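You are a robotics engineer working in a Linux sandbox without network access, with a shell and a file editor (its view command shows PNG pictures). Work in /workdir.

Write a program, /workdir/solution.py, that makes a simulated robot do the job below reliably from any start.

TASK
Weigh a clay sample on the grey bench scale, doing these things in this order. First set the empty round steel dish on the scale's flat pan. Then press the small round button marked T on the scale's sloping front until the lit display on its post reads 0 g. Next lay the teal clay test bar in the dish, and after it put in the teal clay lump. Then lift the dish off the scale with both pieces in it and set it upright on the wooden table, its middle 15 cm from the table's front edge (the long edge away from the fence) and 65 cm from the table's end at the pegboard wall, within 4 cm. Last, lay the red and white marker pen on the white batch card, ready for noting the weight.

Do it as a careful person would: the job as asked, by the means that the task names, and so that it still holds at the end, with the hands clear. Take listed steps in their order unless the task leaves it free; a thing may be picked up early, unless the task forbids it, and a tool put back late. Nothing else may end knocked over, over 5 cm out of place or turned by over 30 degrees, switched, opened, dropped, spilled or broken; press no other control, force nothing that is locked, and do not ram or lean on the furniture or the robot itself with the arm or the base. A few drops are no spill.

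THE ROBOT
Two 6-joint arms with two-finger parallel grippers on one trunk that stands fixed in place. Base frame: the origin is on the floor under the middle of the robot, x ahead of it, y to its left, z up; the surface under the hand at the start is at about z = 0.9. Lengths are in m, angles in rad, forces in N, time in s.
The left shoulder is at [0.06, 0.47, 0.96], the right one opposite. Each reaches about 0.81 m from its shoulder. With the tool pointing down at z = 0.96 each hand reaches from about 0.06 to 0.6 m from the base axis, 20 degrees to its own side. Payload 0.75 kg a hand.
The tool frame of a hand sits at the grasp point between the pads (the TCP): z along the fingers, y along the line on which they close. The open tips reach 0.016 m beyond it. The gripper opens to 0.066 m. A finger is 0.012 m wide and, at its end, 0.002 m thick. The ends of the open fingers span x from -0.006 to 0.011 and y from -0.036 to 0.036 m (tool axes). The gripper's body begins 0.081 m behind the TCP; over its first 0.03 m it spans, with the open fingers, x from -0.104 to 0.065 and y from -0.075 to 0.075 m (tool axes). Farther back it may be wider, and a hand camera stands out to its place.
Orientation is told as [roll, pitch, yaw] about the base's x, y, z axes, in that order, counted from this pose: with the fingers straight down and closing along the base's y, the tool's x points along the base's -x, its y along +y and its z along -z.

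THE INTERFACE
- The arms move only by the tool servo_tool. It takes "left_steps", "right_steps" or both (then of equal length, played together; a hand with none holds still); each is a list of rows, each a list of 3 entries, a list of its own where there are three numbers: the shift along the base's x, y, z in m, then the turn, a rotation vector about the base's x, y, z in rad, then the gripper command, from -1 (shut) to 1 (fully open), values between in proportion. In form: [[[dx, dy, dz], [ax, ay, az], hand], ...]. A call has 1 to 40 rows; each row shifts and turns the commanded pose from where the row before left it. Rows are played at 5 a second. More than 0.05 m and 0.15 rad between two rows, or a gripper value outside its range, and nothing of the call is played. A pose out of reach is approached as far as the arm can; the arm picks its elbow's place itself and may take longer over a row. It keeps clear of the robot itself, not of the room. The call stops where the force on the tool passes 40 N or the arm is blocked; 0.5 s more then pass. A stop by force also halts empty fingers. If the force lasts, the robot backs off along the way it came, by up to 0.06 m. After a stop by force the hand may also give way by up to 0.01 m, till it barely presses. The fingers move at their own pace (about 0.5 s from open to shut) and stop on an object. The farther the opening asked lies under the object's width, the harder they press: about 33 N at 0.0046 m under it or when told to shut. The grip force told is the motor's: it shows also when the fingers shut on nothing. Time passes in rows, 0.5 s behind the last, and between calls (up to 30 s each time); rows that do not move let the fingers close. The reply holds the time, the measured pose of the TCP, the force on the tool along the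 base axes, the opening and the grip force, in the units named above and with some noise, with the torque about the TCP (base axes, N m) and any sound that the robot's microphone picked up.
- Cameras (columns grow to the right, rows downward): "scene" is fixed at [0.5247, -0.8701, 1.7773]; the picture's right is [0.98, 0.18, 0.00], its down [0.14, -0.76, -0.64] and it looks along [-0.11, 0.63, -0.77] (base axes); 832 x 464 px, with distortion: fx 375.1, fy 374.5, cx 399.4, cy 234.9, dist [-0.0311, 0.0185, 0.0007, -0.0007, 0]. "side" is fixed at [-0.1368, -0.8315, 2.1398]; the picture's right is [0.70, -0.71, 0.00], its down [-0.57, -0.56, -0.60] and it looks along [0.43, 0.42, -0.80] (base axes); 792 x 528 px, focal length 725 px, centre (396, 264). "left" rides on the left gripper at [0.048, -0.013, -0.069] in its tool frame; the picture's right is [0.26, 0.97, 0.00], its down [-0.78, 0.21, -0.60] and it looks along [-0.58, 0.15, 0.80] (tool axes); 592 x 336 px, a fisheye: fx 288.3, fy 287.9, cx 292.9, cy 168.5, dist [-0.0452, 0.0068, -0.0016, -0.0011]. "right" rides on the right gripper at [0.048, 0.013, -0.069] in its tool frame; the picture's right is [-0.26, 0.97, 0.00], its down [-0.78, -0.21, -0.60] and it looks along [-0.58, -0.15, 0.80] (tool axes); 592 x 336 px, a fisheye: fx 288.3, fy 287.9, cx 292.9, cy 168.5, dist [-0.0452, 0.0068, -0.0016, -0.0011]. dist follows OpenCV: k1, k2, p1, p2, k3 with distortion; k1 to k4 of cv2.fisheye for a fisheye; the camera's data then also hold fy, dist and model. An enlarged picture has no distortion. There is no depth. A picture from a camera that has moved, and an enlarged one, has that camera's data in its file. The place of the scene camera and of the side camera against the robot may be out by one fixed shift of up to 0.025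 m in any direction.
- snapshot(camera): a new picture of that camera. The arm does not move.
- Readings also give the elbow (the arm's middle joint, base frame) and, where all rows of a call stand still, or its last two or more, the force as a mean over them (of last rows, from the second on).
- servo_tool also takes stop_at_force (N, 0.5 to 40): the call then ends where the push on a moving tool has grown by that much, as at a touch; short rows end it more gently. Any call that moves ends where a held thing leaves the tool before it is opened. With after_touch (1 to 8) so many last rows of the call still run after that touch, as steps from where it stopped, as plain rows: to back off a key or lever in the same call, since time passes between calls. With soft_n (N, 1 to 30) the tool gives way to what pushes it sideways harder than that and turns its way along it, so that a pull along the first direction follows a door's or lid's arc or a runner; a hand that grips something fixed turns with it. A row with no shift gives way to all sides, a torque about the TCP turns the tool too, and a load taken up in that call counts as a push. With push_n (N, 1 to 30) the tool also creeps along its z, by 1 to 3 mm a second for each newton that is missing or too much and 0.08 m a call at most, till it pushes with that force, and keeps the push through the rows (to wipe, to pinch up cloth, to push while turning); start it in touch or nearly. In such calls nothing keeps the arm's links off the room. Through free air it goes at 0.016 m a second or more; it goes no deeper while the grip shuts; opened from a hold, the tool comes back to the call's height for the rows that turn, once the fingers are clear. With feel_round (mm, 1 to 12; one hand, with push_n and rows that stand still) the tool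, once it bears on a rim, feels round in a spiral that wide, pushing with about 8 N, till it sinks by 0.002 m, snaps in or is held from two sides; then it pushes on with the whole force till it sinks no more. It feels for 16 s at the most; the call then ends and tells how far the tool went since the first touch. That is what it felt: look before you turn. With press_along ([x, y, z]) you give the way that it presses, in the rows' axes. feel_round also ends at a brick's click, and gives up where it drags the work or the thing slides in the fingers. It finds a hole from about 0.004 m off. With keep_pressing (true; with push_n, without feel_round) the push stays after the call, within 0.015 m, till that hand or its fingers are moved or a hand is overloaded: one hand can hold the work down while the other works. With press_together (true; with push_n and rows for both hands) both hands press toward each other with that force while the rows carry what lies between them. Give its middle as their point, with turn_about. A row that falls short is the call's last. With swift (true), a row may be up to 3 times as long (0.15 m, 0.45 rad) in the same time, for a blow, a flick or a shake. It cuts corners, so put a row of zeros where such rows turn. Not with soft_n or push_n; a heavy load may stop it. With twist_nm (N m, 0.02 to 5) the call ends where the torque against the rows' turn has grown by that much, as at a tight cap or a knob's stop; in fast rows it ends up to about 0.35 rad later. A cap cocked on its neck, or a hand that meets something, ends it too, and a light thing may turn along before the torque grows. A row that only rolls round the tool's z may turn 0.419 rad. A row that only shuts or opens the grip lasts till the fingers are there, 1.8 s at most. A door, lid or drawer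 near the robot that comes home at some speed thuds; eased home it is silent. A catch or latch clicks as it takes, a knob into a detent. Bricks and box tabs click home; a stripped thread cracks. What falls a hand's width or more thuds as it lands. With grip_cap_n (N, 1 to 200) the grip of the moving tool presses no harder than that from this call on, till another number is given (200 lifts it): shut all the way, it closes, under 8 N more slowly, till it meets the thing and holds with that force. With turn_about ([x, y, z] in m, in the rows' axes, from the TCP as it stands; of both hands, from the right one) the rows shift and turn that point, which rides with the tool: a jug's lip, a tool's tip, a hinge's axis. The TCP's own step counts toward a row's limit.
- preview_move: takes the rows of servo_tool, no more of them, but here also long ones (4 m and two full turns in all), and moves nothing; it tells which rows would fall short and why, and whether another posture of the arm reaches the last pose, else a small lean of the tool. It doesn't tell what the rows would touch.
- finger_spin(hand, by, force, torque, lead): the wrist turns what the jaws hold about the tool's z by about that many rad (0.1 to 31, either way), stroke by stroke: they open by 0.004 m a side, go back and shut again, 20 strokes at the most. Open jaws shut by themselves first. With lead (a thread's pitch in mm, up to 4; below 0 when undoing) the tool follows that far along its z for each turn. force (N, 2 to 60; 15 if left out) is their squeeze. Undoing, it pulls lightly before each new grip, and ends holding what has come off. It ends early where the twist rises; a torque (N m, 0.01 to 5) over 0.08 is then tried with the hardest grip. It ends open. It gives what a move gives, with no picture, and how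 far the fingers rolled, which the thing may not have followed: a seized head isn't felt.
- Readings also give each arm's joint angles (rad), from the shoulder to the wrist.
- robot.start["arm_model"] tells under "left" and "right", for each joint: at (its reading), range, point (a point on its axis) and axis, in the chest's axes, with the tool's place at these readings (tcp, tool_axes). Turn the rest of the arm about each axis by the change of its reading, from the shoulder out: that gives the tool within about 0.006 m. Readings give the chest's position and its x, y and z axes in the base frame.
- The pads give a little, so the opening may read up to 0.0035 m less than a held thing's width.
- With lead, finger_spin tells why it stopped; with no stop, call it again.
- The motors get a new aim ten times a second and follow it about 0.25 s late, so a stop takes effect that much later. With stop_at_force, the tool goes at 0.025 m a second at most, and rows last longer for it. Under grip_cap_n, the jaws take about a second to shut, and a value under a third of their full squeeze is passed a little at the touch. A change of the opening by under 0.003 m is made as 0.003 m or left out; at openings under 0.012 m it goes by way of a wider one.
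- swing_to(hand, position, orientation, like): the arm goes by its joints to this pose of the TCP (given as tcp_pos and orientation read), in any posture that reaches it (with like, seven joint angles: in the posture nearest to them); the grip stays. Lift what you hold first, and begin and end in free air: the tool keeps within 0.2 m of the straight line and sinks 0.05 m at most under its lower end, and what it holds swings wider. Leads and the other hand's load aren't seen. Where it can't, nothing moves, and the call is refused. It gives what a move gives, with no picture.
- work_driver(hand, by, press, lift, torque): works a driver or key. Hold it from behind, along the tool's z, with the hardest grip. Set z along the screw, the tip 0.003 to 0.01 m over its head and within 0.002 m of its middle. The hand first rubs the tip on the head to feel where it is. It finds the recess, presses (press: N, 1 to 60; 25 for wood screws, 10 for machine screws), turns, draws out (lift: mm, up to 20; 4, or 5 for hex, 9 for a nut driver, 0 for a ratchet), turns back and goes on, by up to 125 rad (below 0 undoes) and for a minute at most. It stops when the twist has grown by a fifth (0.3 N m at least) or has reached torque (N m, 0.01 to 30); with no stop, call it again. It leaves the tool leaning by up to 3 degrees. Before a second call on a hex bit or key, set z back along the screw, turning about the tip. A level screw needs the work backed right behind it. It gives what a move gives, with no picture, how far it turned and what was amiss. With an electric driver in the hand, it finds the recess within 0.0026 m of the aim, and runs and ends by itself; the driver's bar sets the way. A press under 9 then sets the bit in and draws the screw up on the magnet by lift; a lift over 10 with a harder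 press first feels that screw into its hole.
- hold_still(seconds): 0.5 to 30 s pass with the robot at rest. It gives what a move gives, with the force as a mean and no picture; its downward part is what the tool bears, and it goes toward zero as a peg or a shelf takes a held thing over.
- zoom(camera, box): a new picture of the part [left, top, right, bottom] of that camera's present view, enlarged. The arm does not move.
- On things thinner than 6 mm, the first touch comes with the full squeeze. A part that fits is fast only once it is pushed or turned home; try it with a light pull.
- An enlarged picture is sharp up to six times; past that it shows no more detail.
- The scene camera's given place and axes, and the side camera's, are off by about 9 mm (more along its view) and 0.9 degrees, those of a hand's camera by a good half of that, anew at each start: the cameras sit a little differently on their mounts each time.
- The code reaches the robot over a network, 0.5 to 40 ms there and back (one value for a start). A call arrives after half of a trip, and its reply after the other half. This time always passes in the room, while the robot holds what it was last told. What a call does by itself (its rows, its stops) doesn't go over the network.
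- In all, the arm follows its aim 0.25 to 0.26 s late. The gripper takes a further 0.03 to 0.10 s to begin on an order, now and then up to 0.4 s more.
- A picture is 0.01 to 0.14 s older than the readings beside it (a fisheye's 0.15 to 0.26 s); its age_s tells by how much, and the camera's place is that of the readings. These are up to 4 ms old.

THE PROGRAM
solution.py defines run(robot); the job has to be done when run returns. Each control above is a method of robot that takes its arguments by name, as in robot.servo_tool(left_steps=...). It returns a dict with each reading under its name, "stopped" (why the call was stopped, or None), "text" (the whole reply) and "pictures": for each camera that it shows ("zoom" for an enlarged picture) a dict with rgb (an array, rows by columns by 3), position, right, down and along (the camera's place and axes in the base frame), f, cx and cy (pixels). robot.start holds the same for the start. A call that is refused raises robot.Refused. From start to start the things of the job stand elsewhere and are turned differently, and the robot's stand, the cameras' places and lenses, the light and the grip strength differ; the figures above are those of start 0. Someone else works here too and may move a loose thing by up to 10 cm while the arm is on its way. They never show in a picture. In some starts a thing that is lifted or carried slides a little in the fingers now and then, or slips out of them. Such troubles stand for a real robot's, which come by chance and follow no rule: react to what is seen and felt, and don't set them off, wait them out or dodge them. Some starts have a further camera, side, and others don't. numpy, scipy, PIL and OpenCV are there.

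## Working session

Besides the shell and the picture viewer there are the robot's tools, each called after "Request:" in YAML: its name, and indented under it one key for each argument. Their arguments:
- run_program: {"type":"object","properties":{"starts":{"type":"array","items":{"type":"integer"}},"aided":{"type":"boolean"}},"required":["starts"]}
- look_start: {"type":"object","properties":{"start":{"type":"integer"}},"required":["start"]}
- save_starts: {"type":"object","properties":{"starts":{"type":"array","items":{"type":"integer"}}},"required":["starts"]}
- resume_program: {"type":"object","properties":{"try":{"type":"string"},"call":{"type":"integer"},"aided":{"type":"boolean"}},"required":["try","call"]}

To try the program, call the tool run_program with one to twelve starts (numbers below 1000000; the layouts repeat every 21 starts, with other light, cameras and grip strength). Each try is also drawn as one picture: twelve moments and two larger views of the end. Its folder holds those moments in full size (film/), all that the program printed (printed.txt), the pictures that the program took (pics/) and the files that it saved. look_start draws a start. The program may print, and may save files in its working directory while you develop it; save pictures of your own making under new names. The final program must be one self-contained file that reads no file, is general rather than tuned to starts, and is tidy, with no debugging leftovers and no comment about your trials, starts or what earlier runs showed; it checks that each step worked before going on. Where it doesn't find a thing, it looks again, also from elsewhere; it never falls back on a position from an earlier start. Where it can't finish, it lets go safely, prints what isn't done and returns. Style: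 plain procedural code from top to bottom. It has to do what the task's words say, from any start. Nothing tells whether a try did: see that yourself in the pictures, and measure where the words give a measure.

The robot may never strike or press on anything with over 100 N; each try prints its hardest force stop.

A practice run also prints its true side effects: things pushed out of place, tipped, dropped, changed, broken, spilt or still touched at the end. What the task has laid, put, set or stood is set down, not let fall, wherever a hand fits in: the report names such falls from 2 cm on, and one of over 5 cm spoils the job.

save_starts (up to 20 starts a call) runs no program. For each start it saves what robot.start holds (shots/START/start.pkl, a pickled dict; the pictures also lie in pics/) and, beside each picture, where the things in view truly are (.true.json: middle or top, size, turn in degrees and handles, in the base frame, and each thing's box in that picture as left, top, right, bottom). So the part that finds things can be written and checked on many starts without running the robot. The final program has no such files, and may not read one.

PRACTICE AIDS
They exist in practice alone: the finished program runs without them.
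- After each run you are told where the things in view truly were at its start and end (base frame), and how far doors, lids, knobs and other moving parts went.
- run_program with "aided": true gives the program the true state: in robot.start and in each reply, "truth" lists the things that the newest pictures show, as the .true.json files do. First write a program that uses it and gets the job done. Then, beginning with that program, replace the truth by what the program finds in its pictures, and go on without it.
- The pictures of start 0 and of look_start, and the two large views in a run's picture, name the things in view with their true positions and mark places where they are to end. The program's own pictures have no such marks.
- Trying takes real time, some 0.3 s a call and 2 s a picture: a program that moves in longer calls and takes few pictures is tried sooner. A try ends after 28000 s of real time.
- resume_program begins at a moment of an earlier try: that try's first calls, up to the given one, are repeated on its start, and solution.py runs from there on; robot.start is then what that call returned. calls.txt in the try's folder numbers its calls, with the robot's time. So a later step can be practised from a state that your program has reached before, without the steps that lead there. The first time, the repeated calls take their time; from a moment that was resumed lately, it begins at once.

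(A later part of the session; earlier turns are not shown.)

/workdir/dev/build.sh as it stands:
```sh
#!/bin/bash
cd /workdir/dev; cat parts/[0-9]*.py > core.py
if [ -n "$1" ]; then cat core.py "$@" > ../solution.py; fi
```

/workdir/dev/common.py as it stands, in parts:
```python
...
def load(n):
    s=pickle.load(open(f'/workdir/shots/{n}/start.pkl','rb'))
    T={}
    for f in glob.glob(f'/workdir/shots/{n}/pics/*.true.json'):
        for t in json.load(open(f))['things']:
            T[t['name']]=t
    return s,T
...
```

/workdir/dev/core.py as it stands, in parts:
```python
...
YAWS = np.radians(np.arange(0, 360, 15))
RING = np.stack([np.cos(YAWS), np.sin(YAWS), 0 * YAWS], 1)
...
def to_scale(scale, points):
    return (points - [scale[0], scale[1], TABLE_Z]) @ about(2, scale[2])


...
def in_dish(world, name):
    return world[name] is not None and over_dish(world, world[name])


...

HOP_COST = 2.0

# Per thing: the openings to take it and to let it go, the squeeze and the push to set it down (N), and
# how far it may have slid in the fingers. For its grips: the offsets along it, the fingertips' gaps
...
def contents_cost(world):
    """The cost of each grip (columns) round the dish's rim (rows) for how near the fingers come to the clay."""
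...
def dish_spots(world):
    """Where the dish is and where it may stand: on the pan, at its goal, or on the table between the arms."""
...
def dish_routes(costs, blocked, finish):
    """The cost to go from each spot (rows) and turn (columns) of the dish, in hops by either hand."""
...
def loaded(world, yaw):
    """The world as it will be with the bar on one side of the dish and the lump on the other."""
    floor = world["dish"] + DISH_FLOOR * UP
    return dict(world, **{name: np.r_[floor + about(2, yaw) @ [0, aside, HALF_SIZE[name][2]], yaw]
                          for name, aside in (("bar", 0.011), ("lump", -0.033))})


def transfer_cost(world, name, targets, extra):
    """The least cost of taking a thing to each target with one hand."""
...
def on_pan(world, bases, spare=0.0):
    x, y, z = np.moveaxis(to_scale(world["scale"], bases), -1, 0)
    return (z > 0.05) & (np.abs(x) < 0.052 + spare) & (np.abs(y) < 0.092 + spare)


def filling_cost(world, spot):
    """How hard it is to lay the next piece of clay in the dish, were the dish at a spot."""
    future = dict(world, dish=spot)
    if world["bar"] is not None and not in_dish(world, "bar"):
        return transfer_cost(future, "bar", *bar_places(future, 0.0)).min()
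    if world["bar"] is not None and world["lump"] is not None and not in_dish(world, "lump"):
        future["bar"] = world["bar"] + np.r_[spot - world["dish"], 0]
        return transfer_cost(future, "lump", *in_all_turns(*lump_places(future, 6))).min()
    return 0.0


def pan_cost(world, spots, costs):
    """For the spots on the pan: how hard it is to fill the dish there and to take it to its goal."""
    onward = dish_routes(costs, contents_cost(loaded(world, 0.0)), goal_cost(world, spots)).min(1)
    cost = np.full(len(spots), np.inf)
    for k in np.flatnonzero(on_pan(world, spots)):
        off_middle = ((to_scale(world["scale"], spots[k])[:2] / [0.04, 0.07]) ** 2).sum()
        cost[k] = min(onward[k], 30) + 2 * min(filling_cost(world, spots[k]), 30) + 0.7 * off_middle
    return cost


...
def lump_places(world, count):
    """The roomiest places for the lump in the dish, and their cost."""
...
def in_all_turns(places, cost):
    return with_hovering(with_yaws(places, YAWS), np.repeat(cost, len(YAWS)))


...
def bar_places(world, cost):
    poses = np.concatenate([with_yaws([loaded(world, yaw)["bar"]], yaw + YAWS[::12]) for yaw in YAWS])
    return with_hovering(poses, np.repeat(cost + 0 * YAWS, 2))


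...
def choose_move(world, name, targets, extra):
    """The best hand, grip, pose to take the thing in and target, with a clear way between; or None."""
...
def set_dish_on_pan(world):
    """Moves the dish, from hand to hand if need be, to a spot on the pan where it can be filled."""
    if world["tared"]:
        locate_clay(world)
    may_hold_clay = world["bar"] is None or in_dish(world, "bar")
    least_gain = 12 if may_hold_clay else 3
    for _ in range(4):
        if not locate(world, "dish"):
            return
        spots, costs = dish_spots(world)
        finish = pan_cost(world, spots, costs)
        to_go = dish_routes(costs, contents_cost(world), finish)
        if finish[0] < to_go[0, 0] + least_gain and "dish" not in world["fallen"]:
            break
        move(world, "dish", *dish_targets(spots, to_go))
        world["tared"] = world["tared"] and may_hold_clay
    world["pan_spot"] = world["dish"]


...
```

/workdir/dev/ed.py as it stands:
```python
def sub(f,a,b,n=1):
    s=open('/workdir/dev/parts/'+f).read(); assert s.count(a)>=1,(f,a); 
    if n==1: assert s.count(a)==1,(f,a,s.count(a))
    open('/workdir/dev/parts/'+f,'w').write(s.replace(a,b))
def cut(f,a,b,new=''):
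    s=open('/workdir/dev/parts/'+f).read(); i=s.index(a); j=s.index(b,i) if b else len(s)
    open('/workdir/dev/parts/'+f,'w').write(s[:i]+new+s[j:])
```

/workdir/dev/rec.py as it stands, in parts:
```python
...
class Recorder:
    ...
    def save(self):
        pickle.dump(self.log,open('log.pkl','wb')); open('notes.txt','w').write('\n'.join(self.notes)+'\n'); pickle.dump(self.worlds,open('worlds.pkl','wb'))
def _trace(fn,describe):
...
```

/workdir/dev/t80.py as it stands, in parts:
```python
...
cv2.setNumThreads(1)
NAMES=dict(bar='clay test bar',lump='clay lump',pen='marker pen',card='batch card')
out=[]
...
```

```bash
cd /workdir/dev; cat > t89.py <<'E'
from common import *
import glob,re
for path in sorted(glob.glob('/workdir/runs/02[2-5]_*/log.pkl')+glob.glob('/workdir/runs/03[35]_*/log.pkl'),key=lambda p:int(p.split('start')[1].split('/')[0])%21):
    log=pickle.load(open(path,'rb')); s=int(path.split('start')[1].split('/')[0])
    notes=open(path.replace('log.pkl','notes.txt')).read().split('\n')
    out=[]; cur=None
    for l in notes:
        m=re.match(r'\s*(\d+)\s+\d+s choose_move \(from \d+\) (\w+) (\w+) tilt (\d+).*stretch ([\d./]+).* to \[\s*(\S+)\s+(\S+)\s+(\S+)',l)
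        if m: cur=m.groups()
        m=re.match(r'\s*(\d+)\s+\d+s set_down \(from \d+\) True',l)
        if m and cur[1] in('bar','lump'):
            n=int(m.group(1)); t=[x for x in log[n][2].get('truth',[]) or [] if x['name']=={'bar':'clay test bar','lump':'clay lump'}[cur[1]]]
            rest={'bar':1.031,'lump':1.028}[cur[1]]
            if float(cur[7])>1: out.append('%s %s t%s plan %+.0f true %s'%(cur[1],cur[2][0],cur[3],(float(cur[7])-rest)*1000,'%+.0f'%((t[0]['centre'][2]-rest)*1000) if t else '?'))
    print(s%21,path[14:-8],' | '.join(out))
E
python t89.py
```

```text
1 024_start900019 bar r t27 plan +0 true +0 | lump r t27 plan +6 true +0
1 033_start6028 bar r t27 plan +0 true +0 | lump r t27 plan +6 true +0
3 024_start900000 bar r t27 plan +0 true +0 | lump r t27 plan -0 true +1
3 025_start3 bar r t27 plan +0 true +0 | lump r t27 plan -0 true +0
4 022_start214 bar r t43 plan +0 true +0 | lump r t43 plan +22 true +3
4 025_start214 bar r t43 plan +0 true +0 | lump r t43 plan +22 true +2
4 033_start5002 bar r t43 plan +0 true +0 | lump r t43 plan +22 true +4
5 022_start215 bar r t27 plan +0 true +0 | lump r t27 plan +6 true +0
5 024_start900002 bar r t27 plan +0 true +0 | lump r t27 plan -0 true +0
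6 024_start900003 bar r t43 plan +0 true +1 | lump r t36 plan +14 true +0
6 033_start6075 
7 022_start217 bar r t43 plan +0 true +1 | lump l t43 plan +22 true +2
8 024_start900005 bar r t36 plan +0 true +1 | lump r t27 plan +6 true +0
8 022_start218 bar r t36 plan +0 true +1 | lump r t27 plan +6 true +0
10 024_start10 
10 025_start10 bar r t43 plan +0 true +1 | lump l t43 plan +14 true +3
11 022_start221 bar r t43 plan +0 true +0 | lump r t27 plan +6 true +0
11 025_start221 bar r t36 plan +0 true +1 | lump r t27 plan +6 true +0
11 033_start5009 bar r t36 plan +0 true +1 | lump r t27 plan +6 true +0
11 033_start6017 bar r t36 plan +0 true +0 | lump r t27 plan +6 true +1
12 024_start222 bar r t36 plan +0 true +0 | lump r t36 plan +14 true +9
12 022_start222 
13 022_start223 
13 024_start223 bar r t43 plan +0 true +0 | lump r t27 plan +6 true +1
13 024_start13 bar r t43 plan +0 true +0 | lump r t27 plan +6 true +0
15 024_start225 bar r t36 plan +0 true +0 | lump r t27 plan -0 true +0
15 022_start225 
16 022_start226 
16 025_start226 bar r t43 plan +0 true +0 | lump r t36 plan +14 true +1
16 024_start226 bar r t43 plan +0 true +1 | lump r t43 plan +32 true +24
16 024_start900013 bar r t43 plan +0 true +1 | lump r t43 plan +32 true +11
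16 033_start6085 bar r t43 plan +0 true +0 | lump r t43 plan +22 true +4
17 025_start17 bar r t43 plan +0 true +2 | lump r t43 plan +22 true +6
17 033_start6065 bar r t43 plan +0 true +0 | lump r t27 plan +6 true +1
17 035_start7010 bar r t43 plan +0 true +0 | lump r t27 plan +6 true +0
18 022_start228 bar r t43 plan +0 true +0 | lump l t43 plan +14 true +3
19 022_start229 bar r t36 plan +0 true +1 | lump r t27 plan +6 true +0
20 022_start230 bar r t15 plan +0 true +1 | lump r t15 plan -0 true +0
20 033_start6047 bar r t15 plan +0 true +1 | lump r t15 plan -0 true +0
```

View /workdir/runs/037_start8008/film.png

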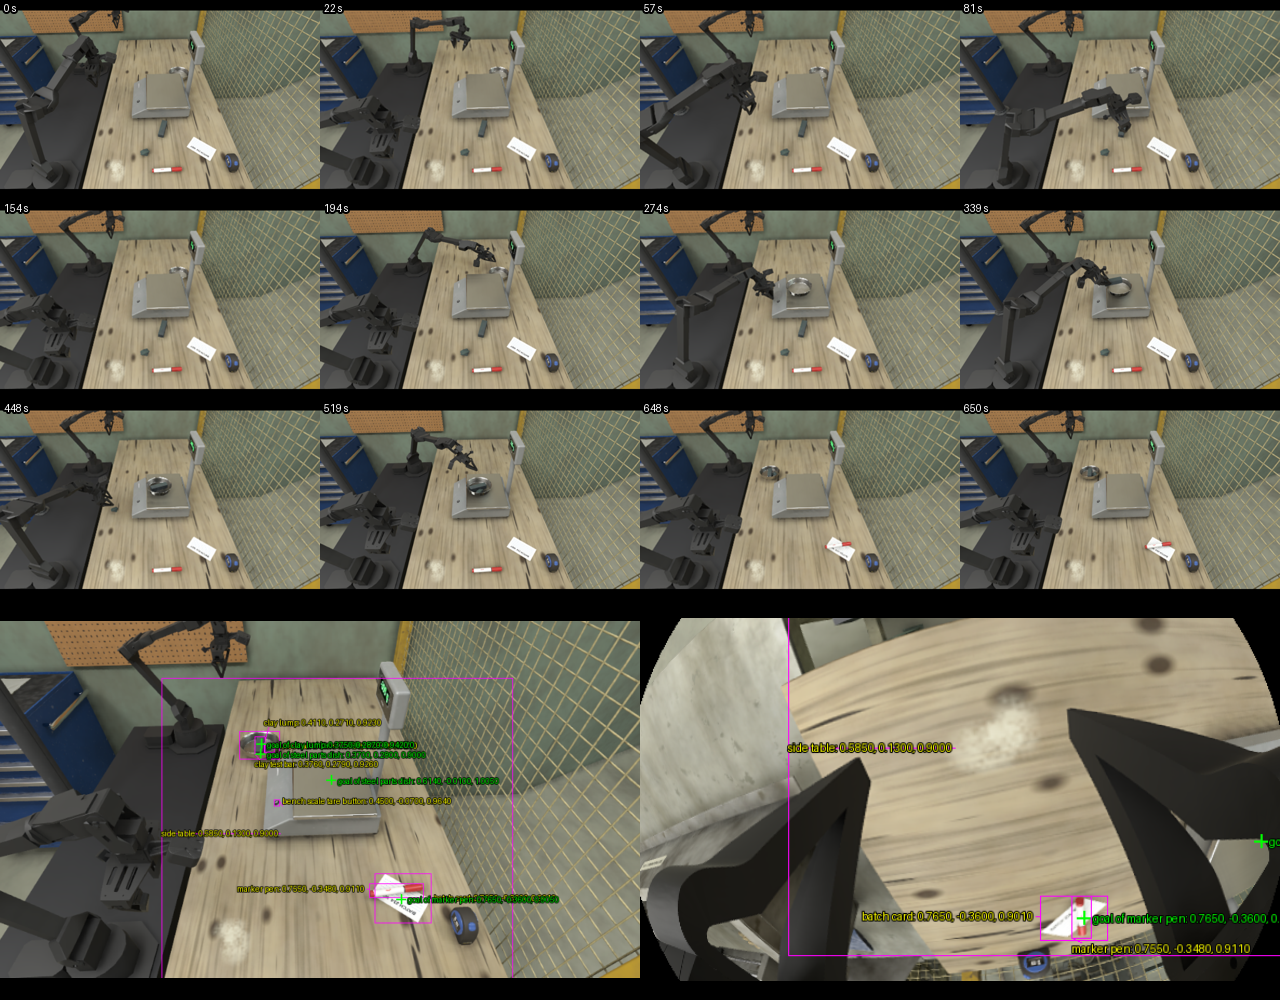

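```bash
cd /workdir/dev; cat ../runs/02[0-9]_*/printed.txt ../runs/03*/printed.txt | grep slipped | sort | uniq -c; cat ../runs/02[0-9]_*/notes.txt ../runs/03*/notes.txt | grep choose_move | awk '{print $6}' | sort | uniq -c
cat > t90.py <<'E'
from common import *
import core as C, sys, glob, time
seen=set()
for path in sorted(glob.glob('/workdir/runs/0[23][1-9]_*/worlds.pkl'),reverse=True):
    W=pickle.load(open(path,'rb'))
    ws=[x for x in W if x[1]=='choose_move' and x[2][0]=='dish']
    if not ws: continue
    w=ws[0][3]; key=int(path.split('start')[1].split('/')[0])%21
    if key in seen or 'failed' not in w or key not in map(int,sys.argv[1:]): continue
    seen.add(key)
    spots,costs=C.dish_spots(w); t=time.time(); fin=C.pan_cost(w,spots,costs); print(key,w['scale'],'pan_cost %.1fs'%(time.time()-t))
    for k in np.flatnonzero(C.on_pan(w,spots))[:7]:
        only=np.full(len(spots),np.inf); only[k]=0
        togo=C.dish_routes(costs,C.contents_cost(w),only)[0,0]
        f=dict(w,dish=spots[k]); t=time.time(); ls=[]
        for yaw in C.YAWS[::3]:
            v=dict(C.loaded(f,yaw),lump=w['lump']); ls.append(C.transfer_cost(v,'lump',*C.in_all_turns(*C.lump_places(v,6))).min())
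        t=time.time()-t; t2=time.time()
        v=dict(f,bar=None); pl=f['dish']+0.033*C.RING[::3]+(C.DISH_FLOOR+0.009)*C.UP
        quick=C.transfer_cost(v,'lump',*C.in_all_turns(pl,np.zeros(len(pl)))).min()
        print('   ',C.to_scale(w['scale'],spots[k])[:2],'route %.1f finish %.1f bar %.1f lump %.1f (%.1fs) quick %.1f (%.2fs)'%(togo,fin[k],C.filling_cost(w,spots[k]),min(ls),t,quick,time.time()-t2),flush=True)
E
export OMP_NUM_THREADS=1 OPENBLAS_NUM_THREADS=1; (python t90.py 7 16 10 6 > /tmp/a.txt &  python t90.py 4 18 17 12 > /tmp/b.txt; wait); cat /tmp/a.txt /tmp/b.txt
```

```text
      2 The bar has slipped out of the fingers.
      3 The dish has slipped out of the fingers.
      9 The lump has slipped out of the fingers.
      4 The pen has slipped out of the fingers.
     90 bar
    199 dish
     79 lump
     55 pen
16 [ 0.612 -0.043 -0.002] pan_cost 3.4s
    [-0.04  -0.075] route 12.6 finish 18.3 bar 2.3 lump 4.7 (0.6s) quick 4.0 (0.51s)
    [-0.04 -0.05] route 12.6 finish 19.2 bar 3.0 lump 5.3 (0.5s) quick 5.4 (0.38s)
    [-0.04  -0.025] route 12.6 finish 20.8 bar 4.0 lump 8.3 (0.4s) quick 7.4 (0.29s)
    [-0.04  0.  ] route 8.2 finish 18.1 bar 4.8 lump 9.0 (0.4s) quick 9.5 (0.22s)
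    [-0.04   0.025] route 6.9 finish 21.1 bar 6.9 lump 10.6 (0.4s) quick 11.3 (0.18s)
    [-0.04  0.05] route 6.6 finish 27.1 bar 10.1 lump 12.2 (0.3s) quick 12.2 (0.16s)
    [-0.04   0.075] route 6.6 finish 67.0 bar inf lump 16.6 (0.3s) quick 17.4 (0.15s)
7 [ 0.617 -0.014 -0.012] pan_cost 2.9s
    [-0.04  -0.075] route 10.7 finish 16.3 bar 2.8 lump 4.1 (0.5s) quick 6.2 (0.31s)
    [-0.04 -0.05] route 11.0 finish 16.8 bar 3.0 lump 6.5 (0.4s) quick 8.8 (0.25s)
    [-0.04  -0.025] route 8.0 finish 18.1 bar 4.7 lump 9.3 (0.4s) quick 10.1 (0.21s)
    [-0.04 -0.  ] route 6.6 finish 21.0 bar 6.9 lump 11.4 (0.4s) quick 11.4 (0.18s)
    [-0.04   0.025] route 6.2 finish 26.3 bar 9.8 lump 13.6 (0.3s) quick 13.6 (0.14s)
    [-0.04  0.05] route 6.0 finish 66.6 bar inf lump inf (0.2s) quick inf (0.08s)
    [-0.04   0.075] route 5.9 finish 66.7 bar inf lump inf (0.2s) quick inf (0.10s)
10 [ 0.574 -0.019 -0.005] pan_cost 2.5s
    [-0.04  -0.075] route 10.7 finish 16.1 bar 2.0 lump 2.3 (0.4s) quick 1.9 (0.31s)
    [-0.04 -0.05] route 6.7 finish 11.9 bar 2.1 lump 2.7 (0.3s) quick 2.5 (0.27s)
    [-0.04  -0.025] route 6.2 finish 12.5 bar 2.8 lump 3.6 (0.3s) quick 3.5 (0.23s)
    [-0.04  0.  ] route 5.7 finish 12.5 bar 3.0 lump 6.2 (0.2s) quick 5.2 (0.14s)
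    [-0.04   0.025] route 5.3 finish 15.4 bar 4.7 lump 6.8 (0.3s) quick 8.4 (0.16s)
    [-0.04  0.05] route 5.0 finish 20.0 bar 7.0 lump 8.8 (0.3s) quick 8.8 (0.11s)
    [-0.04   0.075] route 4.8 finish 26.9 bar 10.4 lump 11.0 (0.2s) quick 11.6 (0.08s)
6 [ 0.559 -0.067 -0.004] pan_cost 7.4s
    [-0.04  -0.075] route 10.3 finish 14.7 bar 1.5 lump 0.9 (1.2s) quick 0.9 (0.60s)
    [-0.04 -0.05] route 10.3 finish 14.4 bar 1.5 lump 1.1 (0.6s) quick 1.1 (0.45s)
    [-0.04  -0.025] route 7.9 finish 12.3 bar 1.8 lump 2.1 (0.5s) quick 1.7 (0.37s)
    [-0.04 -0.  ] route 6.4 finish 11.6 bar 2.3 lump 2.4 (0.4s) quick 2.1 (0.32s)
    [-0.04   0.025] route 5.9 finish 11.6 bar 2.5 lump 3.0 (0.3s) quick 3.8 (0.25s)
    [-0.04  0.05] route 5.4 finish 13.3 bar 3.4 lump 4.2 (0.3s) quick 4.9 (0.18s)
    [-0.04   0.075] route 5.0 finish 14.8 bar 4.1 lump 6.3 (0.2s) quick 7.8 (0.13s)
18 [ 0.586 -0.004 -0.001] pan_cost 2.6s
    [-0.04  -0.075] route 9.9 finish 15.7 bar 2.1 lump 2.7 (0.5s) quick 3.0 (0.36s)
    [-0.04 -0.05] route 6.6 finish 13.2 bar 2.8 lump 3.8 (0.4s) quick 3.7 (0.26s)
    [-0.04  -0.025] route 6.1 finish 13.0 bar 3.0 lump 6.3 (0.3s) quick 5.9 (0.14s)
    [-0.04 -0.  ] route 5.7 finish 16.1 bar 4.9 lump 7.0 (0.2s) quick 8.9 (0.12s)
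    [-0.04   0.025] route 5.3 finish 21.6 bar 7.8 lump 9.2 (0.2s) quick 9.2 (0.13s)
    [-0.04  0.05] route 5.1 finish 28.9 bar 11.5 lump 11.4 (0.2s) quick 12.1 (0.08s)
    [-0.04   0.075] route 4.9 finish 66.1 bar inf lump inf (0.2s) quick inf (0.09s)
17 [ 0.623 -0.053  0.006] pan_cost 2.1s
    [-0.04  -0.075] route 11.2 finish 16.1 bar 2.1 lump 2.9 (0.3s) quick 2.9 (0.28s)
    [-0.04 -0.05] route 11.2 finish 16.8 bar 2.7 lump 3.9 (0.3s) quick 3.4 (0.21s)
    [-0.04  -0.025] route 11.2 finish 17.0 bar 2.9 lump 6.0 (0.3s) quick 5.5 (0.17s)
    [-0.04 -0.  ] route 11.3 finish 19.1 bar 4.0 lump 6.8 (0.2s) quick 8.1 (0.14s)
    [-0.04   0.025] route 7.3 finish 20.4 bar 6.1 lump 8.5 (0.2s) quick 8.7 (0.10s)
    [-0.04  0.05] route 6.4 finish 26.8 bar 9.7 lump 9.7 (0.2s) quick 9.7 (0.10s)
    [-0.04   0.075] route 6.0 finish 67.4 bar inf lump 15.0 (0.2s) quick 15.4 (0.09s)
4 [ 0.678 -0.063 -0.011] pan_cost 1.3s
    [-0.04  -0.075] route 10.6 finish 28.2 bar 8.5 lump 6.5 (0.2s) quick 6.5 (0.12s)
    [-0.04 -0.05] route 10.9 finish 33.4 bar 11.1 lump 7.7 (0.2s) quick 7.7 (0.09s)
    [-0.04  -0.025] route 11.2 finish 40.7 bar 14.7 lump 8.8 (0.2s) quick 9.2 (0.08s)
    [-0.04  0.  ] route 11.7 finish 47.7 bar 18.0 lump 11.2 (0.2s) quick 11.4 (0.08s)
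    [-0.04   0.025] route 12.6 finish 72.6 bar inf lump 15.6 (0.2s) quick inf (0.07s)
    [-0.04  0.05] route 17.1 finish 77.4 bar inf lump inf (0.2s) quick inf (0.07s)
    [-0.04   0.075] route 11.8 finish 73.3 bar inf lump inf (0.2s) quick inf (0.09s)
12 [0.511 0.027 0.02 ] pan_cost 4.7s
    [-0.04  -0.075] route 5.3 finish 10.5 bar 1.9 lump 1.7 (1.0s) quick 1.7 (0.67s)
    [-0.04 -0.05] route 4.9 finish 10.5 bar 2.3 lump 2.3 (0.7s) quick 2.9 (0.33s)
    [-0.04  -0.025] route 4.6 finish 11.5 bar 3.1 lump 2.9 (0.4s) quick 4.0 (0.24s)
    [-0.04 -0.  ] route 4.5 finish 13.2 bar 4.0 lump 4.8 (0.4s) quick 6.0 (0.34s)
    [-0.04   0.025] route 4.5 finish 15.5 bar 5.1 lump 6.6 (0.5s) quick 6.8 (0.22s)
    [-0.04  0.05] route 4.5 finish 20.1 bar 7.3 lump 8.0 (0.2s) quick 8.0 (0.17s)
    [-0.04   0.075] route 4.5 finish 26.1 bar 10.1 lump 12.5 (0.3s) quick 12.8 (0.15s)
```

```bash
cd /workdir/dev; cp -r parts parts_v6; python - <<'E'
from ed import *
cut('80_plan.py','def filling_cost(','def pan_cost(','''def filling_cost(world, spot):
    """How hard it is to lay the rest of the clay in the dish, were the dish at a spot."""
    future, costs = dict(world, dish=spot), []
    if in_dish(world, "bar"):
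        future["bar"] = world["bar"] + np.r_[spot - world["dish"], 0]
    elif world["bar"] is not None:
        costs.append(transfer_cost(future, "bar", *bar_places(future, 0.0)).min())
    if world["lump"] is not None and not in_dish(world, "lump"):
        places = [loaded(future, yaw)["lump"] for yaw in YAWS[::3]]
        costs.append(transfer_cost(future, "lump", *in_all_turns(places, np.zeros(len(places)))).min())
    return np.minimum(costs, 30).sum()


''')
sub('80_plan.py','2 * min(filling_cost(world, spots[k]), 30)','2 * filling_cost(world, spots[k])')
sub('90_job.py','least_gain = 12 if may_hold_clay else 3','least_gain = 12 if may_hold_clay else 4')
E
echo "_trace('pan_cost',lambda w,out,*a:'here %.1f best %.1f'%(out[0],out.min()))" > pc.py
./build.sh rec.py pc.py; python lint.py core.py
cat > t91.py <<'E'
from common import *
import core as C, final_v3 as D, sys, glob, time
seen=set()
for path in sorted(glob.glob('/workdir/runs/0[23][1-9]_*/worlds.pkl'),reverse=True):
    W=pickle.load(open(path,'rb'))
    ws=[x for x in W if x[1]=='choose_move' and x[2][0]=='dish']
    if not ws: continue
    w=ws[0][3]; key=int(path.split('start')[1].split('/')[0])%21
    if key in seen or 'failed' not in w or key%2!=int(sys.argv[1]): continue
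    seen.add(key)
    spots,costs=C.dish_spots(w); s=''
    ks=np.flatnonzero(C.on_pan(w,spots)); route=np.full(len(spots),np.inf)
    for k in ks:
        only=np.full(len(spots),np.inf); only[k]=0
        route[k]=C.dish_routes(costs,C.contents_cost(w),only)[0,0]
    for M in (D,C):
        t=time.time(); fin=M.pan_cost(w,spots,costs); k=(fin+route).argmin()
        s+='  %s route %.1f finish %.1f (%.0fs)'%(C.to_scale(w['scale'],spots[k])[:2],route[k],fin[k],time.time()-t)
    print(key,s,flush=True)
E
export OMP_NUM_THREADS=1 OPENBLAS_NUM_THREADS=1; (python t91.py 0 > /tmp/a.txt &  python t91.py 1 > /tmp/b.txt; wait); sort -n /tmp/a.txt /tmp/b.txt
```

```text
unused top: []
lambdas [312, 325, 326, 330, 378, 962, 1201, 1848, 478, 920, 925, 960]
1   [-0.04   0.025] route 6.4 finish 10.3 (6s)  [-0.04 -0.  ] route 7.9 finish 11.9 (8s)
3   [-0.04  0.05] route 5.4 finish 9.6 (10s)  [-0.04   0.025] route 5.9 finish 11.4 (14s)
4   [-0.04  -0.075] route 10.6 finish 28.2 (1s)  [-0.04  -0.075] route 10.6 finish 41.2 (2s)
5   [-0.02  -0.025] route 9.1 finish 8.9 (6s)  [-0.04 -0.05] route 9.1 finish 14.4 (8s)
6   [-0.04   0.025] route 5.9 finish 11.6 (4s)  [-0.04 -0.  ] route 6.4 finish 15.8 (6s)
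7   [-0.04  -0.025] route 8.0 finish 18.1 (3s)  [-0.04  -0.075] route 10.7 finish 28.8 (4s)
8   [-0.04  0.05] route 4.8 finish 10.1 (6s)  [-0.04 -0.  ] route 5.6 finish 14.2 (10s)
10   [-0.04  0.  ] route 5.7 finish 12.5 (2s)  [-0.04 -0.05] route 6.7 finish 17.0 (4s)
11   [-0.04  0.05] route 6.5 finish 16.3 (6s)  [-0.04  -0.075] route 9.4 finish 17.2 (9s)
12   [-0.04 -0.05] route 4.9 finish 10.5 (3s)  [-0.04  -0.075] route 5.3 finish 14.0 (4s)
13   [-0.04  -0.025] route 5.8 finish 11.4 (3s)  [-0.04  -0.075] route 7.2 finish 15.5 (4s)
15   [-0.02 -0.05] route 4.5 finish 8.6 (4s)  [-0.04  -0.075] route 4.5 finish 10.8 (6s)
16   [-0.04  0.  ] route 8.2 finish 18.1 (4s)  [-0.04  -0.075] route 12.6 finish 26.3 (4s)
17   [-0.04  -0.075] route 11.2 finish 16.1 (2s)  [-0.04  -0.075] route 11.2 finish 21.8 (4s)
18   [-0.04  -0.025] route 6.1 finish 13.0 (3s)  [-0.04 -0.05] route 6.6 finish 21.1 (4s)
19   [-0.04   0.075] route 6.5 finish 11.9 (7s)  [-0.04  -0.075] route 9.0 finish 13.8 (10s)
20   [-0.02  0.  ] route 11.0 finish 7.7 (17s)  [-0.02  -0.025] route 11.0 finish 8.8 (22s)
```

```bash
cd /workdir/dev; python - <<'E'
from ed import *
sub('80_plan.py','''in_all_turns(places, np.zeros(len(places)))).min())
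    return np.minimum(costs, 30).sum()''','''in_all_turns(places, np.zeros(len(places)))).min() - EASY_COST)
    return np.clip(costs, 0, 30).sum()''')
sub('80_plan.py','HOP_COST = 2.0\n','HOP_COST = 2.0\nEASY_COST = 4.0  # up to this cost the lump reaches the dish\'s floor before the fingers meet the rim\n')
E
./build.sh rec.py pc.py; python lint.py core.py; awk 'length>120' core.py
export OMP_NUM_THREADS=1 OPENBLAS_NUM_THREADS=1; (python t91.py 0 > /tmp/a.txt &  python t91.py 1 > /tmp/b.txt; wait); sort -n /tmp/a.txt /tmp/b.txt
```

```text
unused top: []
lambdas [312, 325, 326, 330, 378, 962, 1201, 1849, 478, 920, 925, 960]
1   [-0.04   0.025] route 6.4 finish 10.3 (6s)  [-0.04   0.025] route 6.4 finish 10.3 (11s)
3   [-0.04  0.05] route 5.4 finish 9.6 (11s)  [-0.04  0.05] route 5.4 finish 9.6 (13s)
4   [-0.04  -0.075] route 10.6 finish 28.2 (1s)  [-0.04  -0.075] route 10.6 finish 33.2 (2s)
5   [-0.02  -0.025] route 9.1 finish 8.9 (6s)  [-0.02  -0.025] route 9.1 finish 8.9 (8s)
6   [-0.04   0.025] route 5.9 finish 11.6 (4s)  [-0.04   0.025] route 5.9 finish 11.6 (6s)
7   [-0.04  -0.025] route 8.0 finish 18.1 (3s)  [-0.04  -0.075] route 10.7 finish 20.8 (3s)
8   [-0.04  0.05] route 4.8 finish 10.1 (6s)  [-0.04  0.05] route 4.8 finish 10.1 (9s)
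10   [-0.04  0.  ] route 5.7 finish 12.5 (2s)  [-0.04 -0.05] route 6.7 finish 11.9 (4s)
11   [-0.04  0.05] route 6.5 finish 16.3 (6s)  [-0.04  0.05] route 6.5 finish 16.7 (9s)
12   [-0.04 -0.05] route 4.9 finish 10.5 (3s)  [-0.04 -0.05] route 4.9 finish 10.5 (4s)
13   [-0.04  -0.025] route 5.8 finish 11.4 (5s)  [-0.04 -0.05] route 6.3 finish 11.4 (5s)
15   [-0.02 -0.05] route 4.5 finish 8.6 (5s)  [-0.02 -0.05] route 4.5 finish 8.6 (8s)
16   [-0.04  0.  ] route 8.2 finish 18.1 (3s)  [-0.04  -0.075] route 12.6 finish 18.3 (3s)
17   [-0.04  -0.075] route 11.2 finish 16.1 (4s)  [-0.04  -0.075] route 11.2 finish 16.1 (5s)
18   [-0.04  -0.025] route 6.1 finish 13.0 (3s)  [-0.04 -0.05] route 6.6 finish 13.2 (3s)
19   [-0.04   0.075] route 6.5 finish 11.9 (8s)  [-0.04   0.075] route 6.5 finish 11.9 (11s)
20   [-0.02  0.  ] route 11.0 finish 7.7 (16s)  [-0.02  0.  ] route 11.0 finish 7.7 (20s)
```

Request:
run_program:
  starts: [8008,7009,8011,7011,7006,8005,28,37]
  aided: true

```text
start 8008: the program ran to its end; ended at 712 s after 342 calls; force stops 0; side effects: none; picture: runs/038_start8008/film.png
truly, at the start (base frame, m): steel parts dish middle [0.744, 0.254, 0.921], turned -81.0 degrees; bench scale pan top [0.614, -0.01, 1.005], turned -90.0 degrees; bench scale tare button middle [0.45, -0.07, 0.964], slid to -0.0 (shut 0.0, open 0.002); clay test bar middle [0.585, -0.237, 0.912], turned -107.0 degrees; clay lump middle [0.487, -0.372, 0.909], turned 180.0 degrees; marker pen middle [0.587, -0.465, 0.909], turned 1.0 degrees; batch card middle [0.771, -0.359, 0.901], turned 140.0 degrees; bench scale middle [0.594, -0.01, 1.11], turned -90.0 degrees
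truly, at the end (base frame, m): steel parts dish middle [0.37, 0.286, 0.921], turned -64.0 degrees; bench scale pan top [0.614, -0.01, 1.005], turned -90.0 degrees; bench scale tare button middle [0.45, -0.07, 0.964], slid to -0.0 (shut 0.0, open 0.002); clay test bar middle [0.376, 0.295, 0.926], turned -34.0 degrees; clay lump middle [0.358, 0.258, 0.923], turned -98.0 degrees; side table top [0.585, 0.13, 0.9], turned -90.0 degrees; marker pen middle [0.753, -0.352, 0.911], turned 6.0 degrees; batch card middle [0.763, -0.364, 0.901], turned 140.0 degrees
truly, parts that move: bench scale tare button slides from 0 (shut) to 2 (open) mm: -0 at the start, -0 to 2 on the way, -0 at the end
The job is done.

start 7009: the program ran to its end; ended at 756 s after 382 calls; force stops 0; side effects: none; picture: runs/038_start7009/film.png
truly, at the start (base frame, m): steel parts dish middle [0.761, 0.229, 0.921], turned 98.0 degrees; bench scale pan top [0.61, -0.041, 1.005], turned -90.0 degrees; bench scale tare button middle [0.446, -0.101, 0.964], slid to -0.0 (shut 0.0, open 0.002); clay test bar middle [0.641, -0.386, 0.912], turned -163.0 degrees; clay lump middle [0.428, -0.275, 0.909], turned 13.0 degrees; side table top [0.685, 0.13, 0.9], turned -90.0 degrees; marker pen middle [0.528, -0.473, 0.909], turned -77.0 degrees; batch card middle [0.795, -0.373, 0.901], turned -174.0 degrees; bench scale middle [0.59, -0.041, 1.11], turned -90.0 degrees
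truly, at the end (base frame, m): steel parts dish middle [0.468, 0.279, 0.921], turned 67.0 degrees; bench scale pan top [0.61, -0.041, 1.005], turned -90.0 degrees; bench scale tare button middle [0.446, -0.101, 0.964], slid to -0.0 (shut 0.0, open 0.002); clay test bar middle [0.464, 0.284, 0.926], turned -160.0 degrees; clay lump middle [0.462, 0.243, 0.923], turned -110.0 degrees; side table top [0.685, 0.13, 0.9], turned -90.0 degrees; marker pen middle [0.775, -0.376, 0.911], turned 7.0 degrees; batch card middle [0.79, -0.374, 0.901], turned -173.0 degrees
truly, parts that move: bench scale tare button slides from 0 (shut) to 2 (open) mm: -0 at the start, -0 to 2 on the way, -0 at the end
The job is done.

start 8011: the program ran to its end; ended at 583 s after 282 calls; force stops 0; side effects: none; picture: runs/038_start8011/film.png
truly, at the start (base frame, m): steel parts dish middle [0.719, 0.363, 0.921], turned 167.0 degrees; bench scale pan top [0.568, -0.01, 1.005], turned -90.0 degrees; bench scale tare button middle [0.404, -0.07, 0.964], slid to -0.0 (shut 0.0, open 0.002); clay test bar middle [0.565, -0.288, 0.912], turned -14.0 degrees; clay lump middle [0.46, -0.226, 0.909], turned 57.0 degrees; side table top [0.585, 0.13, 0.9], turned -90.0 degrees; marker pen middle [0.556, -0.416, 0.909], turned -69.0 degrees; batch card middle [0.711, -0.318, 0.901], turned 104.0 degrees; bench scale middle [0.548, -0.01, 1.11], turned -90.0 degrees
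truly, at the end (base frame, m): steel parts dish middle [0.366, 0.275, 0.921], turned -177.0 degrees; bench scale pan top [0.568, -0.01, 1.005], turned -90.0 degrees; bench scale tare button middle [0.404, -0.07, 0.964], slid to -0.0 (shut 0.0, open 0.002); clay test bar middle [0.354, 0.282, 0.926], turned 60.0 degrees; clay lump middle [0.385, 0.254, 0.923], turned 109.0 degrees; side table top [0.585, 0.13, 0.9], turned -90.0 degrees; marker pen middle [0.712, -0.318, 0.911], turned -15.0 degrees; batch card middle [0.711, -0.318, 0.901], turned 105.0 degrees
truly, parts that move: bench scale tare button slides from 0 (shut) to 2 (open) mm: -0 at the start, -0 to 2 on the way, -0 at the end
The job is done.

start 7011: the program ran to its end; ended at 611 s after 295 calls; force stops 0; side effects: none; picture: runs/038_start7011/film.png
truly, at the start (base frame, m): steel parts dish middle [0.729, 0.332, 0.921], turned -103.0 degrees; bench scale pan top [0.584, -0.01, 1.005], turned -90.0 degrees; bench scale tare button middle [0.42, -0.07, 0.964], slid to -0.0 (shut 0.0, open 0.002); clay test bar middle [0.576, -0.234, 0.912], turned -124.0 degrees; clay lump middle [0.481, -0.243, 0.909], turned -54.0 degrees; marker pen middle [0.473, -0.388, 0.909], turned -116.0 degrees; batch card middle [0.756, -0.345, 0.901], turned -86.0 degrees; bench scale middle [0.564, -0.01, 1.11], turned -90.0 degrees
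truly, at the end (base frame, m): steel parts dish middle [0.37, 0.282, 0.921], turned -54.0 degrees; bench scale pan top [0.584, -0.01, 1.005], turned -90.0 degrees; bench scale tare button middle [0.42, -0.07, 0.964], slid to -0.0 (shut 0.0, open 0.002); clay test bar middle [0.373, 0.282, 0.926], turned -42.0 degrees; clay lump middle [0.36, 0.243, 0.923], turned -114.0 degrees; marker pen middle [0.753, -0.343, 0.911], turned -160.0 degrees; batch card middle [0.749, -0.346, 0.901], turned -86.0 degrees
truly, parts that move: bench scale tare button slides from 0 (shut) to 2 (open) mm: -0 at the start, -0 to 2 on the way, -0 at the end
The job is done.

start 7006: the program ran to its end; ended at 585 s after 279 calls; force stops 0; side effects: none; picture: runs/038_start7006/film.png
truly, at the start (base frame, m): steel parts dish middle [0.676, 0.277, 0.921], turned 148.0 degrees; bench scale pan top [0.555, -0.01, 1.005], turned -90.0 degrees; bench scale tare button middle [0.391, -0.07, 0.964], slid to -0.0 (shut 0.0, open 0.002); clay test bar middle [0.564, -0.27, 0.912], turned 36.0 degrees; clay lump middle [0.438, -0.274, 0.909], turned 16.0 degrees; side table top [0.585, 0.13, 0.9], turned -90.0 degrees; marker pen middle [0.597, -0.44, 0.909], turned -26.0 degrees; batch card middle [0.772, -0.267, 0.901], turned 68.0 degrees; bench scale middle [0.535, -0.01, 1.11], turned -90.0 degrees
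truly, at the end (base frame, m): steel parts dish middle [0.367, 0.281, 0.921], turned 174.0 degrees; bench scale pan top [0.555, -0.01, 1.005], turned -90.0 degrees; bench scale tare button middle [0.391, -0.07, 0.964], slid to -0.0 (shut 0.0, open 0.002); clay test bar middle [0.358, 0.284, 0.926], turned 90.0 degrees; clay lump middle [0.396, 0.263, 0.923], turned -41.0 degrees; side table top [0.585, 0.13, 0.9], turned -90.0 degrees; marker pen middle [0.754, -0.281, 0.911], turned 23.0 degrees; batch card middle [0.765, -0.268, 0.901], turned 68.0 degrees
truly, parts that move: bench scale tare button slides from 0 (shut) to 2 (open) mm: -0 at the start, -0 to 2 on the way, -0 at the end
The job is done.

start 8005: the program ran to its end; ended at 774 s after 396 calls; force stops 0; side effects: none; picture: runs/038_start8005/film.png
truly, at the start (base frame, m): steel parts dish middle [0.734, 0.309, 0.921], turned 155.0 degrees; bench scale pan top [0.671, -0.06, 1.005], turned -90.0 degrees; bench scale tare button middle [0.507, -0.12, 0.964], slid to -0.0 (shut 0.0, open 0.002); clay test bar middle [0.668, -0.298, 0.912], turned 164.0 degrees; clay lump middle [0.525, -0.34, 0.909], turned 64.0 degrees; marker pen middle [0.59, -0.515, 0.909], turned 19.0 degrees; batch card middle [0.806, -0.381, 0.901], turned 27.0 degrees; bench scale middle [0.651, -0.06, 1.11], turned -90.0 degrees
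truly, at the end (base frame, m): steel parts dish middle [0.421, 0.229, 0.921], turned 82.0 degrees; bench scale pan top [0.671, -0.06, 1.005], turned -90.0 degrees; bench scale tare button middle [0.507, -0.12, 0.964], slid to -0.0 (shut 0.0, open 0.002); clay test bar middle [0.419, 0.237, 0.926], turned -165.0 degrees; clay lump middle [0.433, 0.194, 0.923], turned 27.0 degrees; side table top [0.635, 0.08, 0.9], turned -90.0 degrees; marker pen middle [0.774, -0.403, 0.91], turned 12.0 degrees; batch card middle [0.804, -0.379, 0.901], turned 27.0 degrees
truly, parts that move: bench scale tare button slides from 0 (shut) to 2 (open) mm: -0 at the start, -0 to 2 on the way, -0 at the end
The job is done.

start 28: the program ran to its end; ended at 704 s after 344 calls; force stops 0; side effects: none; picture: runs/038_start28/film.png
truly, at the start (base frame, m): steel parts dish middle [0.744, 0.254, 0.921], turned -81.0 degrees; bench scale pan top [0.614, -0.01, 1.005], turned -90.0 degrees; bench scale tare button middle [0.45, -0.07, 0.964], slid to -0.0 (shut 0.0, open 0.002); clay test bar middle [0.585, -0.237, 0.912], turned -107.0 degrees; clay lump middle [0.487, -0.372, 0.909], turned 180.0 degrees; marker pen middle [0.587, -0.465, 0.909], turned 1.0 degrees; batch card middle [0.771, -0.359, 0.901], turned 140.0 degrees; bench scale middle [0.594, -0.01, 1.11], turned -90.0 degrees
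truly, at the end (base frame, m): steel parts dish middle [0.373, 0.282, 0.921], turned -88.0 degrees; bench scale pan top [0.614, -0.01, 1.005], turned -90.0 degrees; bench scale tare button middle [0.45, -0.07, 0.964], slid to -0.0 (shut 0.0, open 0.002); clay test bar middle [0.37, 0.289, 0.926], turned -129.0 degrees; clay lump middle [0.391, 0.253, 0.923], turned 114.0 degrees; side table top [0.585, 0.13, 0.9], turned -90.0 degrees; marker pen middle [0.754, -0.349, 0.911], turned 6.0 degrees; batch card middle [0.764, -0.36, 0.901], turned 141.0 degrees
truly, parts that move: bench scale tare button slides from 0 (shut) to 2 (open) mm: -0 at the start, -0 to 2 on the way, -0 at the end
The job is done.

start 37: the program ran to its end; ended at 712 s after 367 calls; force stops 0; side effects: none; picture: runs/038_start37/film.png
truly, at the start (base frame, m): steel parts dish middle [0.761, 0.229, 0.921], turned 98.0 degrees; bench scale pan top [0.61, -0.041, 1.005], turned -90.0 degrees; bench scale tare button middle [0.446, -0.101, 0.964], slid to -0.0 (shut 0.0, open 0.002); clay test bar middle [0.641, -0.386, 0.912], turned -163.0 degrees; clay lump middle [0.428, -0.275, 0.909], turned 13.0 degrees; side table top [0.685, 0.13, 0.9], turned -90.0 degrees; marker pen middle [0.528, -0.473, 0.909], turned -77.0 degrees; batch card middle [0.795, -0.373, 0.901], turned -174.0 degrees; bench scale middle [0.59, -0.041, 1.11], turned -90.0 degrees
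truly, at the end (base frame, m): steel parts dish middle [0.465, 0.277, 0.921], turned 67.0 degrees; bench scale pan top [0.61, -0.041, 1.005], turned -90.0 degrees; bench scale tare button middle [0.446, -0.101, 0.964], slid to -0.0 (shut 0.0, open 0.002); clay test bar middle [0.464, 0.284, 0.926], turned -168.0 degrees; clay lump middle [0.461, 0.239, 0.923], turned 44.0 degrees; side table top [0.685, 0.13, 0.9], turned -90.0 degrees; marker pen middle [0.77, -0.374, 0.911], turned 7.0 degrees; batch card middle [0.787, -0.372, 0.901], turned -174.0 degrees
truly, parts that move: bench scale tare button slides from 0 (shut) to 2 (open) mm: -0 at the start, -0 to 2 on the way, -0 at the end
The job is done.
```

```bash
cd /workdir/dev; sed -e "s#glob.glob('/workdir/runs/02\[2-5\]_\*/log.pkl')+glob.glob('/workdir/runs/03\[35\]_\*/log.pkl')#glob.glob('/workdir/runs/038_*/log.pkl')#" t89.py > t92.py; python t92.py; for d in ../runs/038_*; do echo $d $(grep -c "choose_move.*dish" $d/notes.txt) $(grep pan_cost $d/notes.txt | awk '{print $7"/"$9}'); done; ./build.sh; python lint.py core.py; cp core.py ../solution.py; cp core.py final_v4.py
```

```text
4 038_start8005 bar r t43 plan +0 true +0 | lump r t43 plan +22 true +3
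7 038_start8008 bar r t43 plan +0 true +1 | lump r t43 plan +14 true +5
7 038_start28 bar r t43 plan +0 true +2 | lump r t27 plan +6 true +0
10 038_start8011 bar r t43 plan +0 true +1 | lump r t27 plan +6 true +1
13 038_start7006 bar r t36 plan +0 true +0 | lump r t27 plan +6 true +0
16 038_start37 bar r t43 plan +0 true +0 | lump r t27 plan +14 true +1
16 038_start7009 bar r t43 plan +0 true +0 | lump r t27 plan +6 true +0
18 038_start7011 bar r t43 plan +0 true +0 | lump r t43 plan +14 true +3
../runs/038_start28 4 inf/21.0 inf/21.0 21.0/21.0
../runs/038_start37 4 inf/18.2 35.3/18.2 18.5/18.2
../runs/038_start7006 2 inf/11.1 11.0/11.0
../runs/038_start7009 4 inf/18.4 35.6/18.4 18.7/18.4
../runs/038_start7011 2 inf/13.4 16.0/13.4
../runs/038_start8005 4 inf/34.0 inf/34.0 35.3/34.0
../runs/038_start8008 4 inf/21.1 inf/21.1 20.6/20.6
../runs/038_start8011 2 inf/11.9 11.9/11.9
unused top: []
lambdas [312, 325, 326, 330, 378, 962, 1201, 1849, 478, 920, 925, 960]
```

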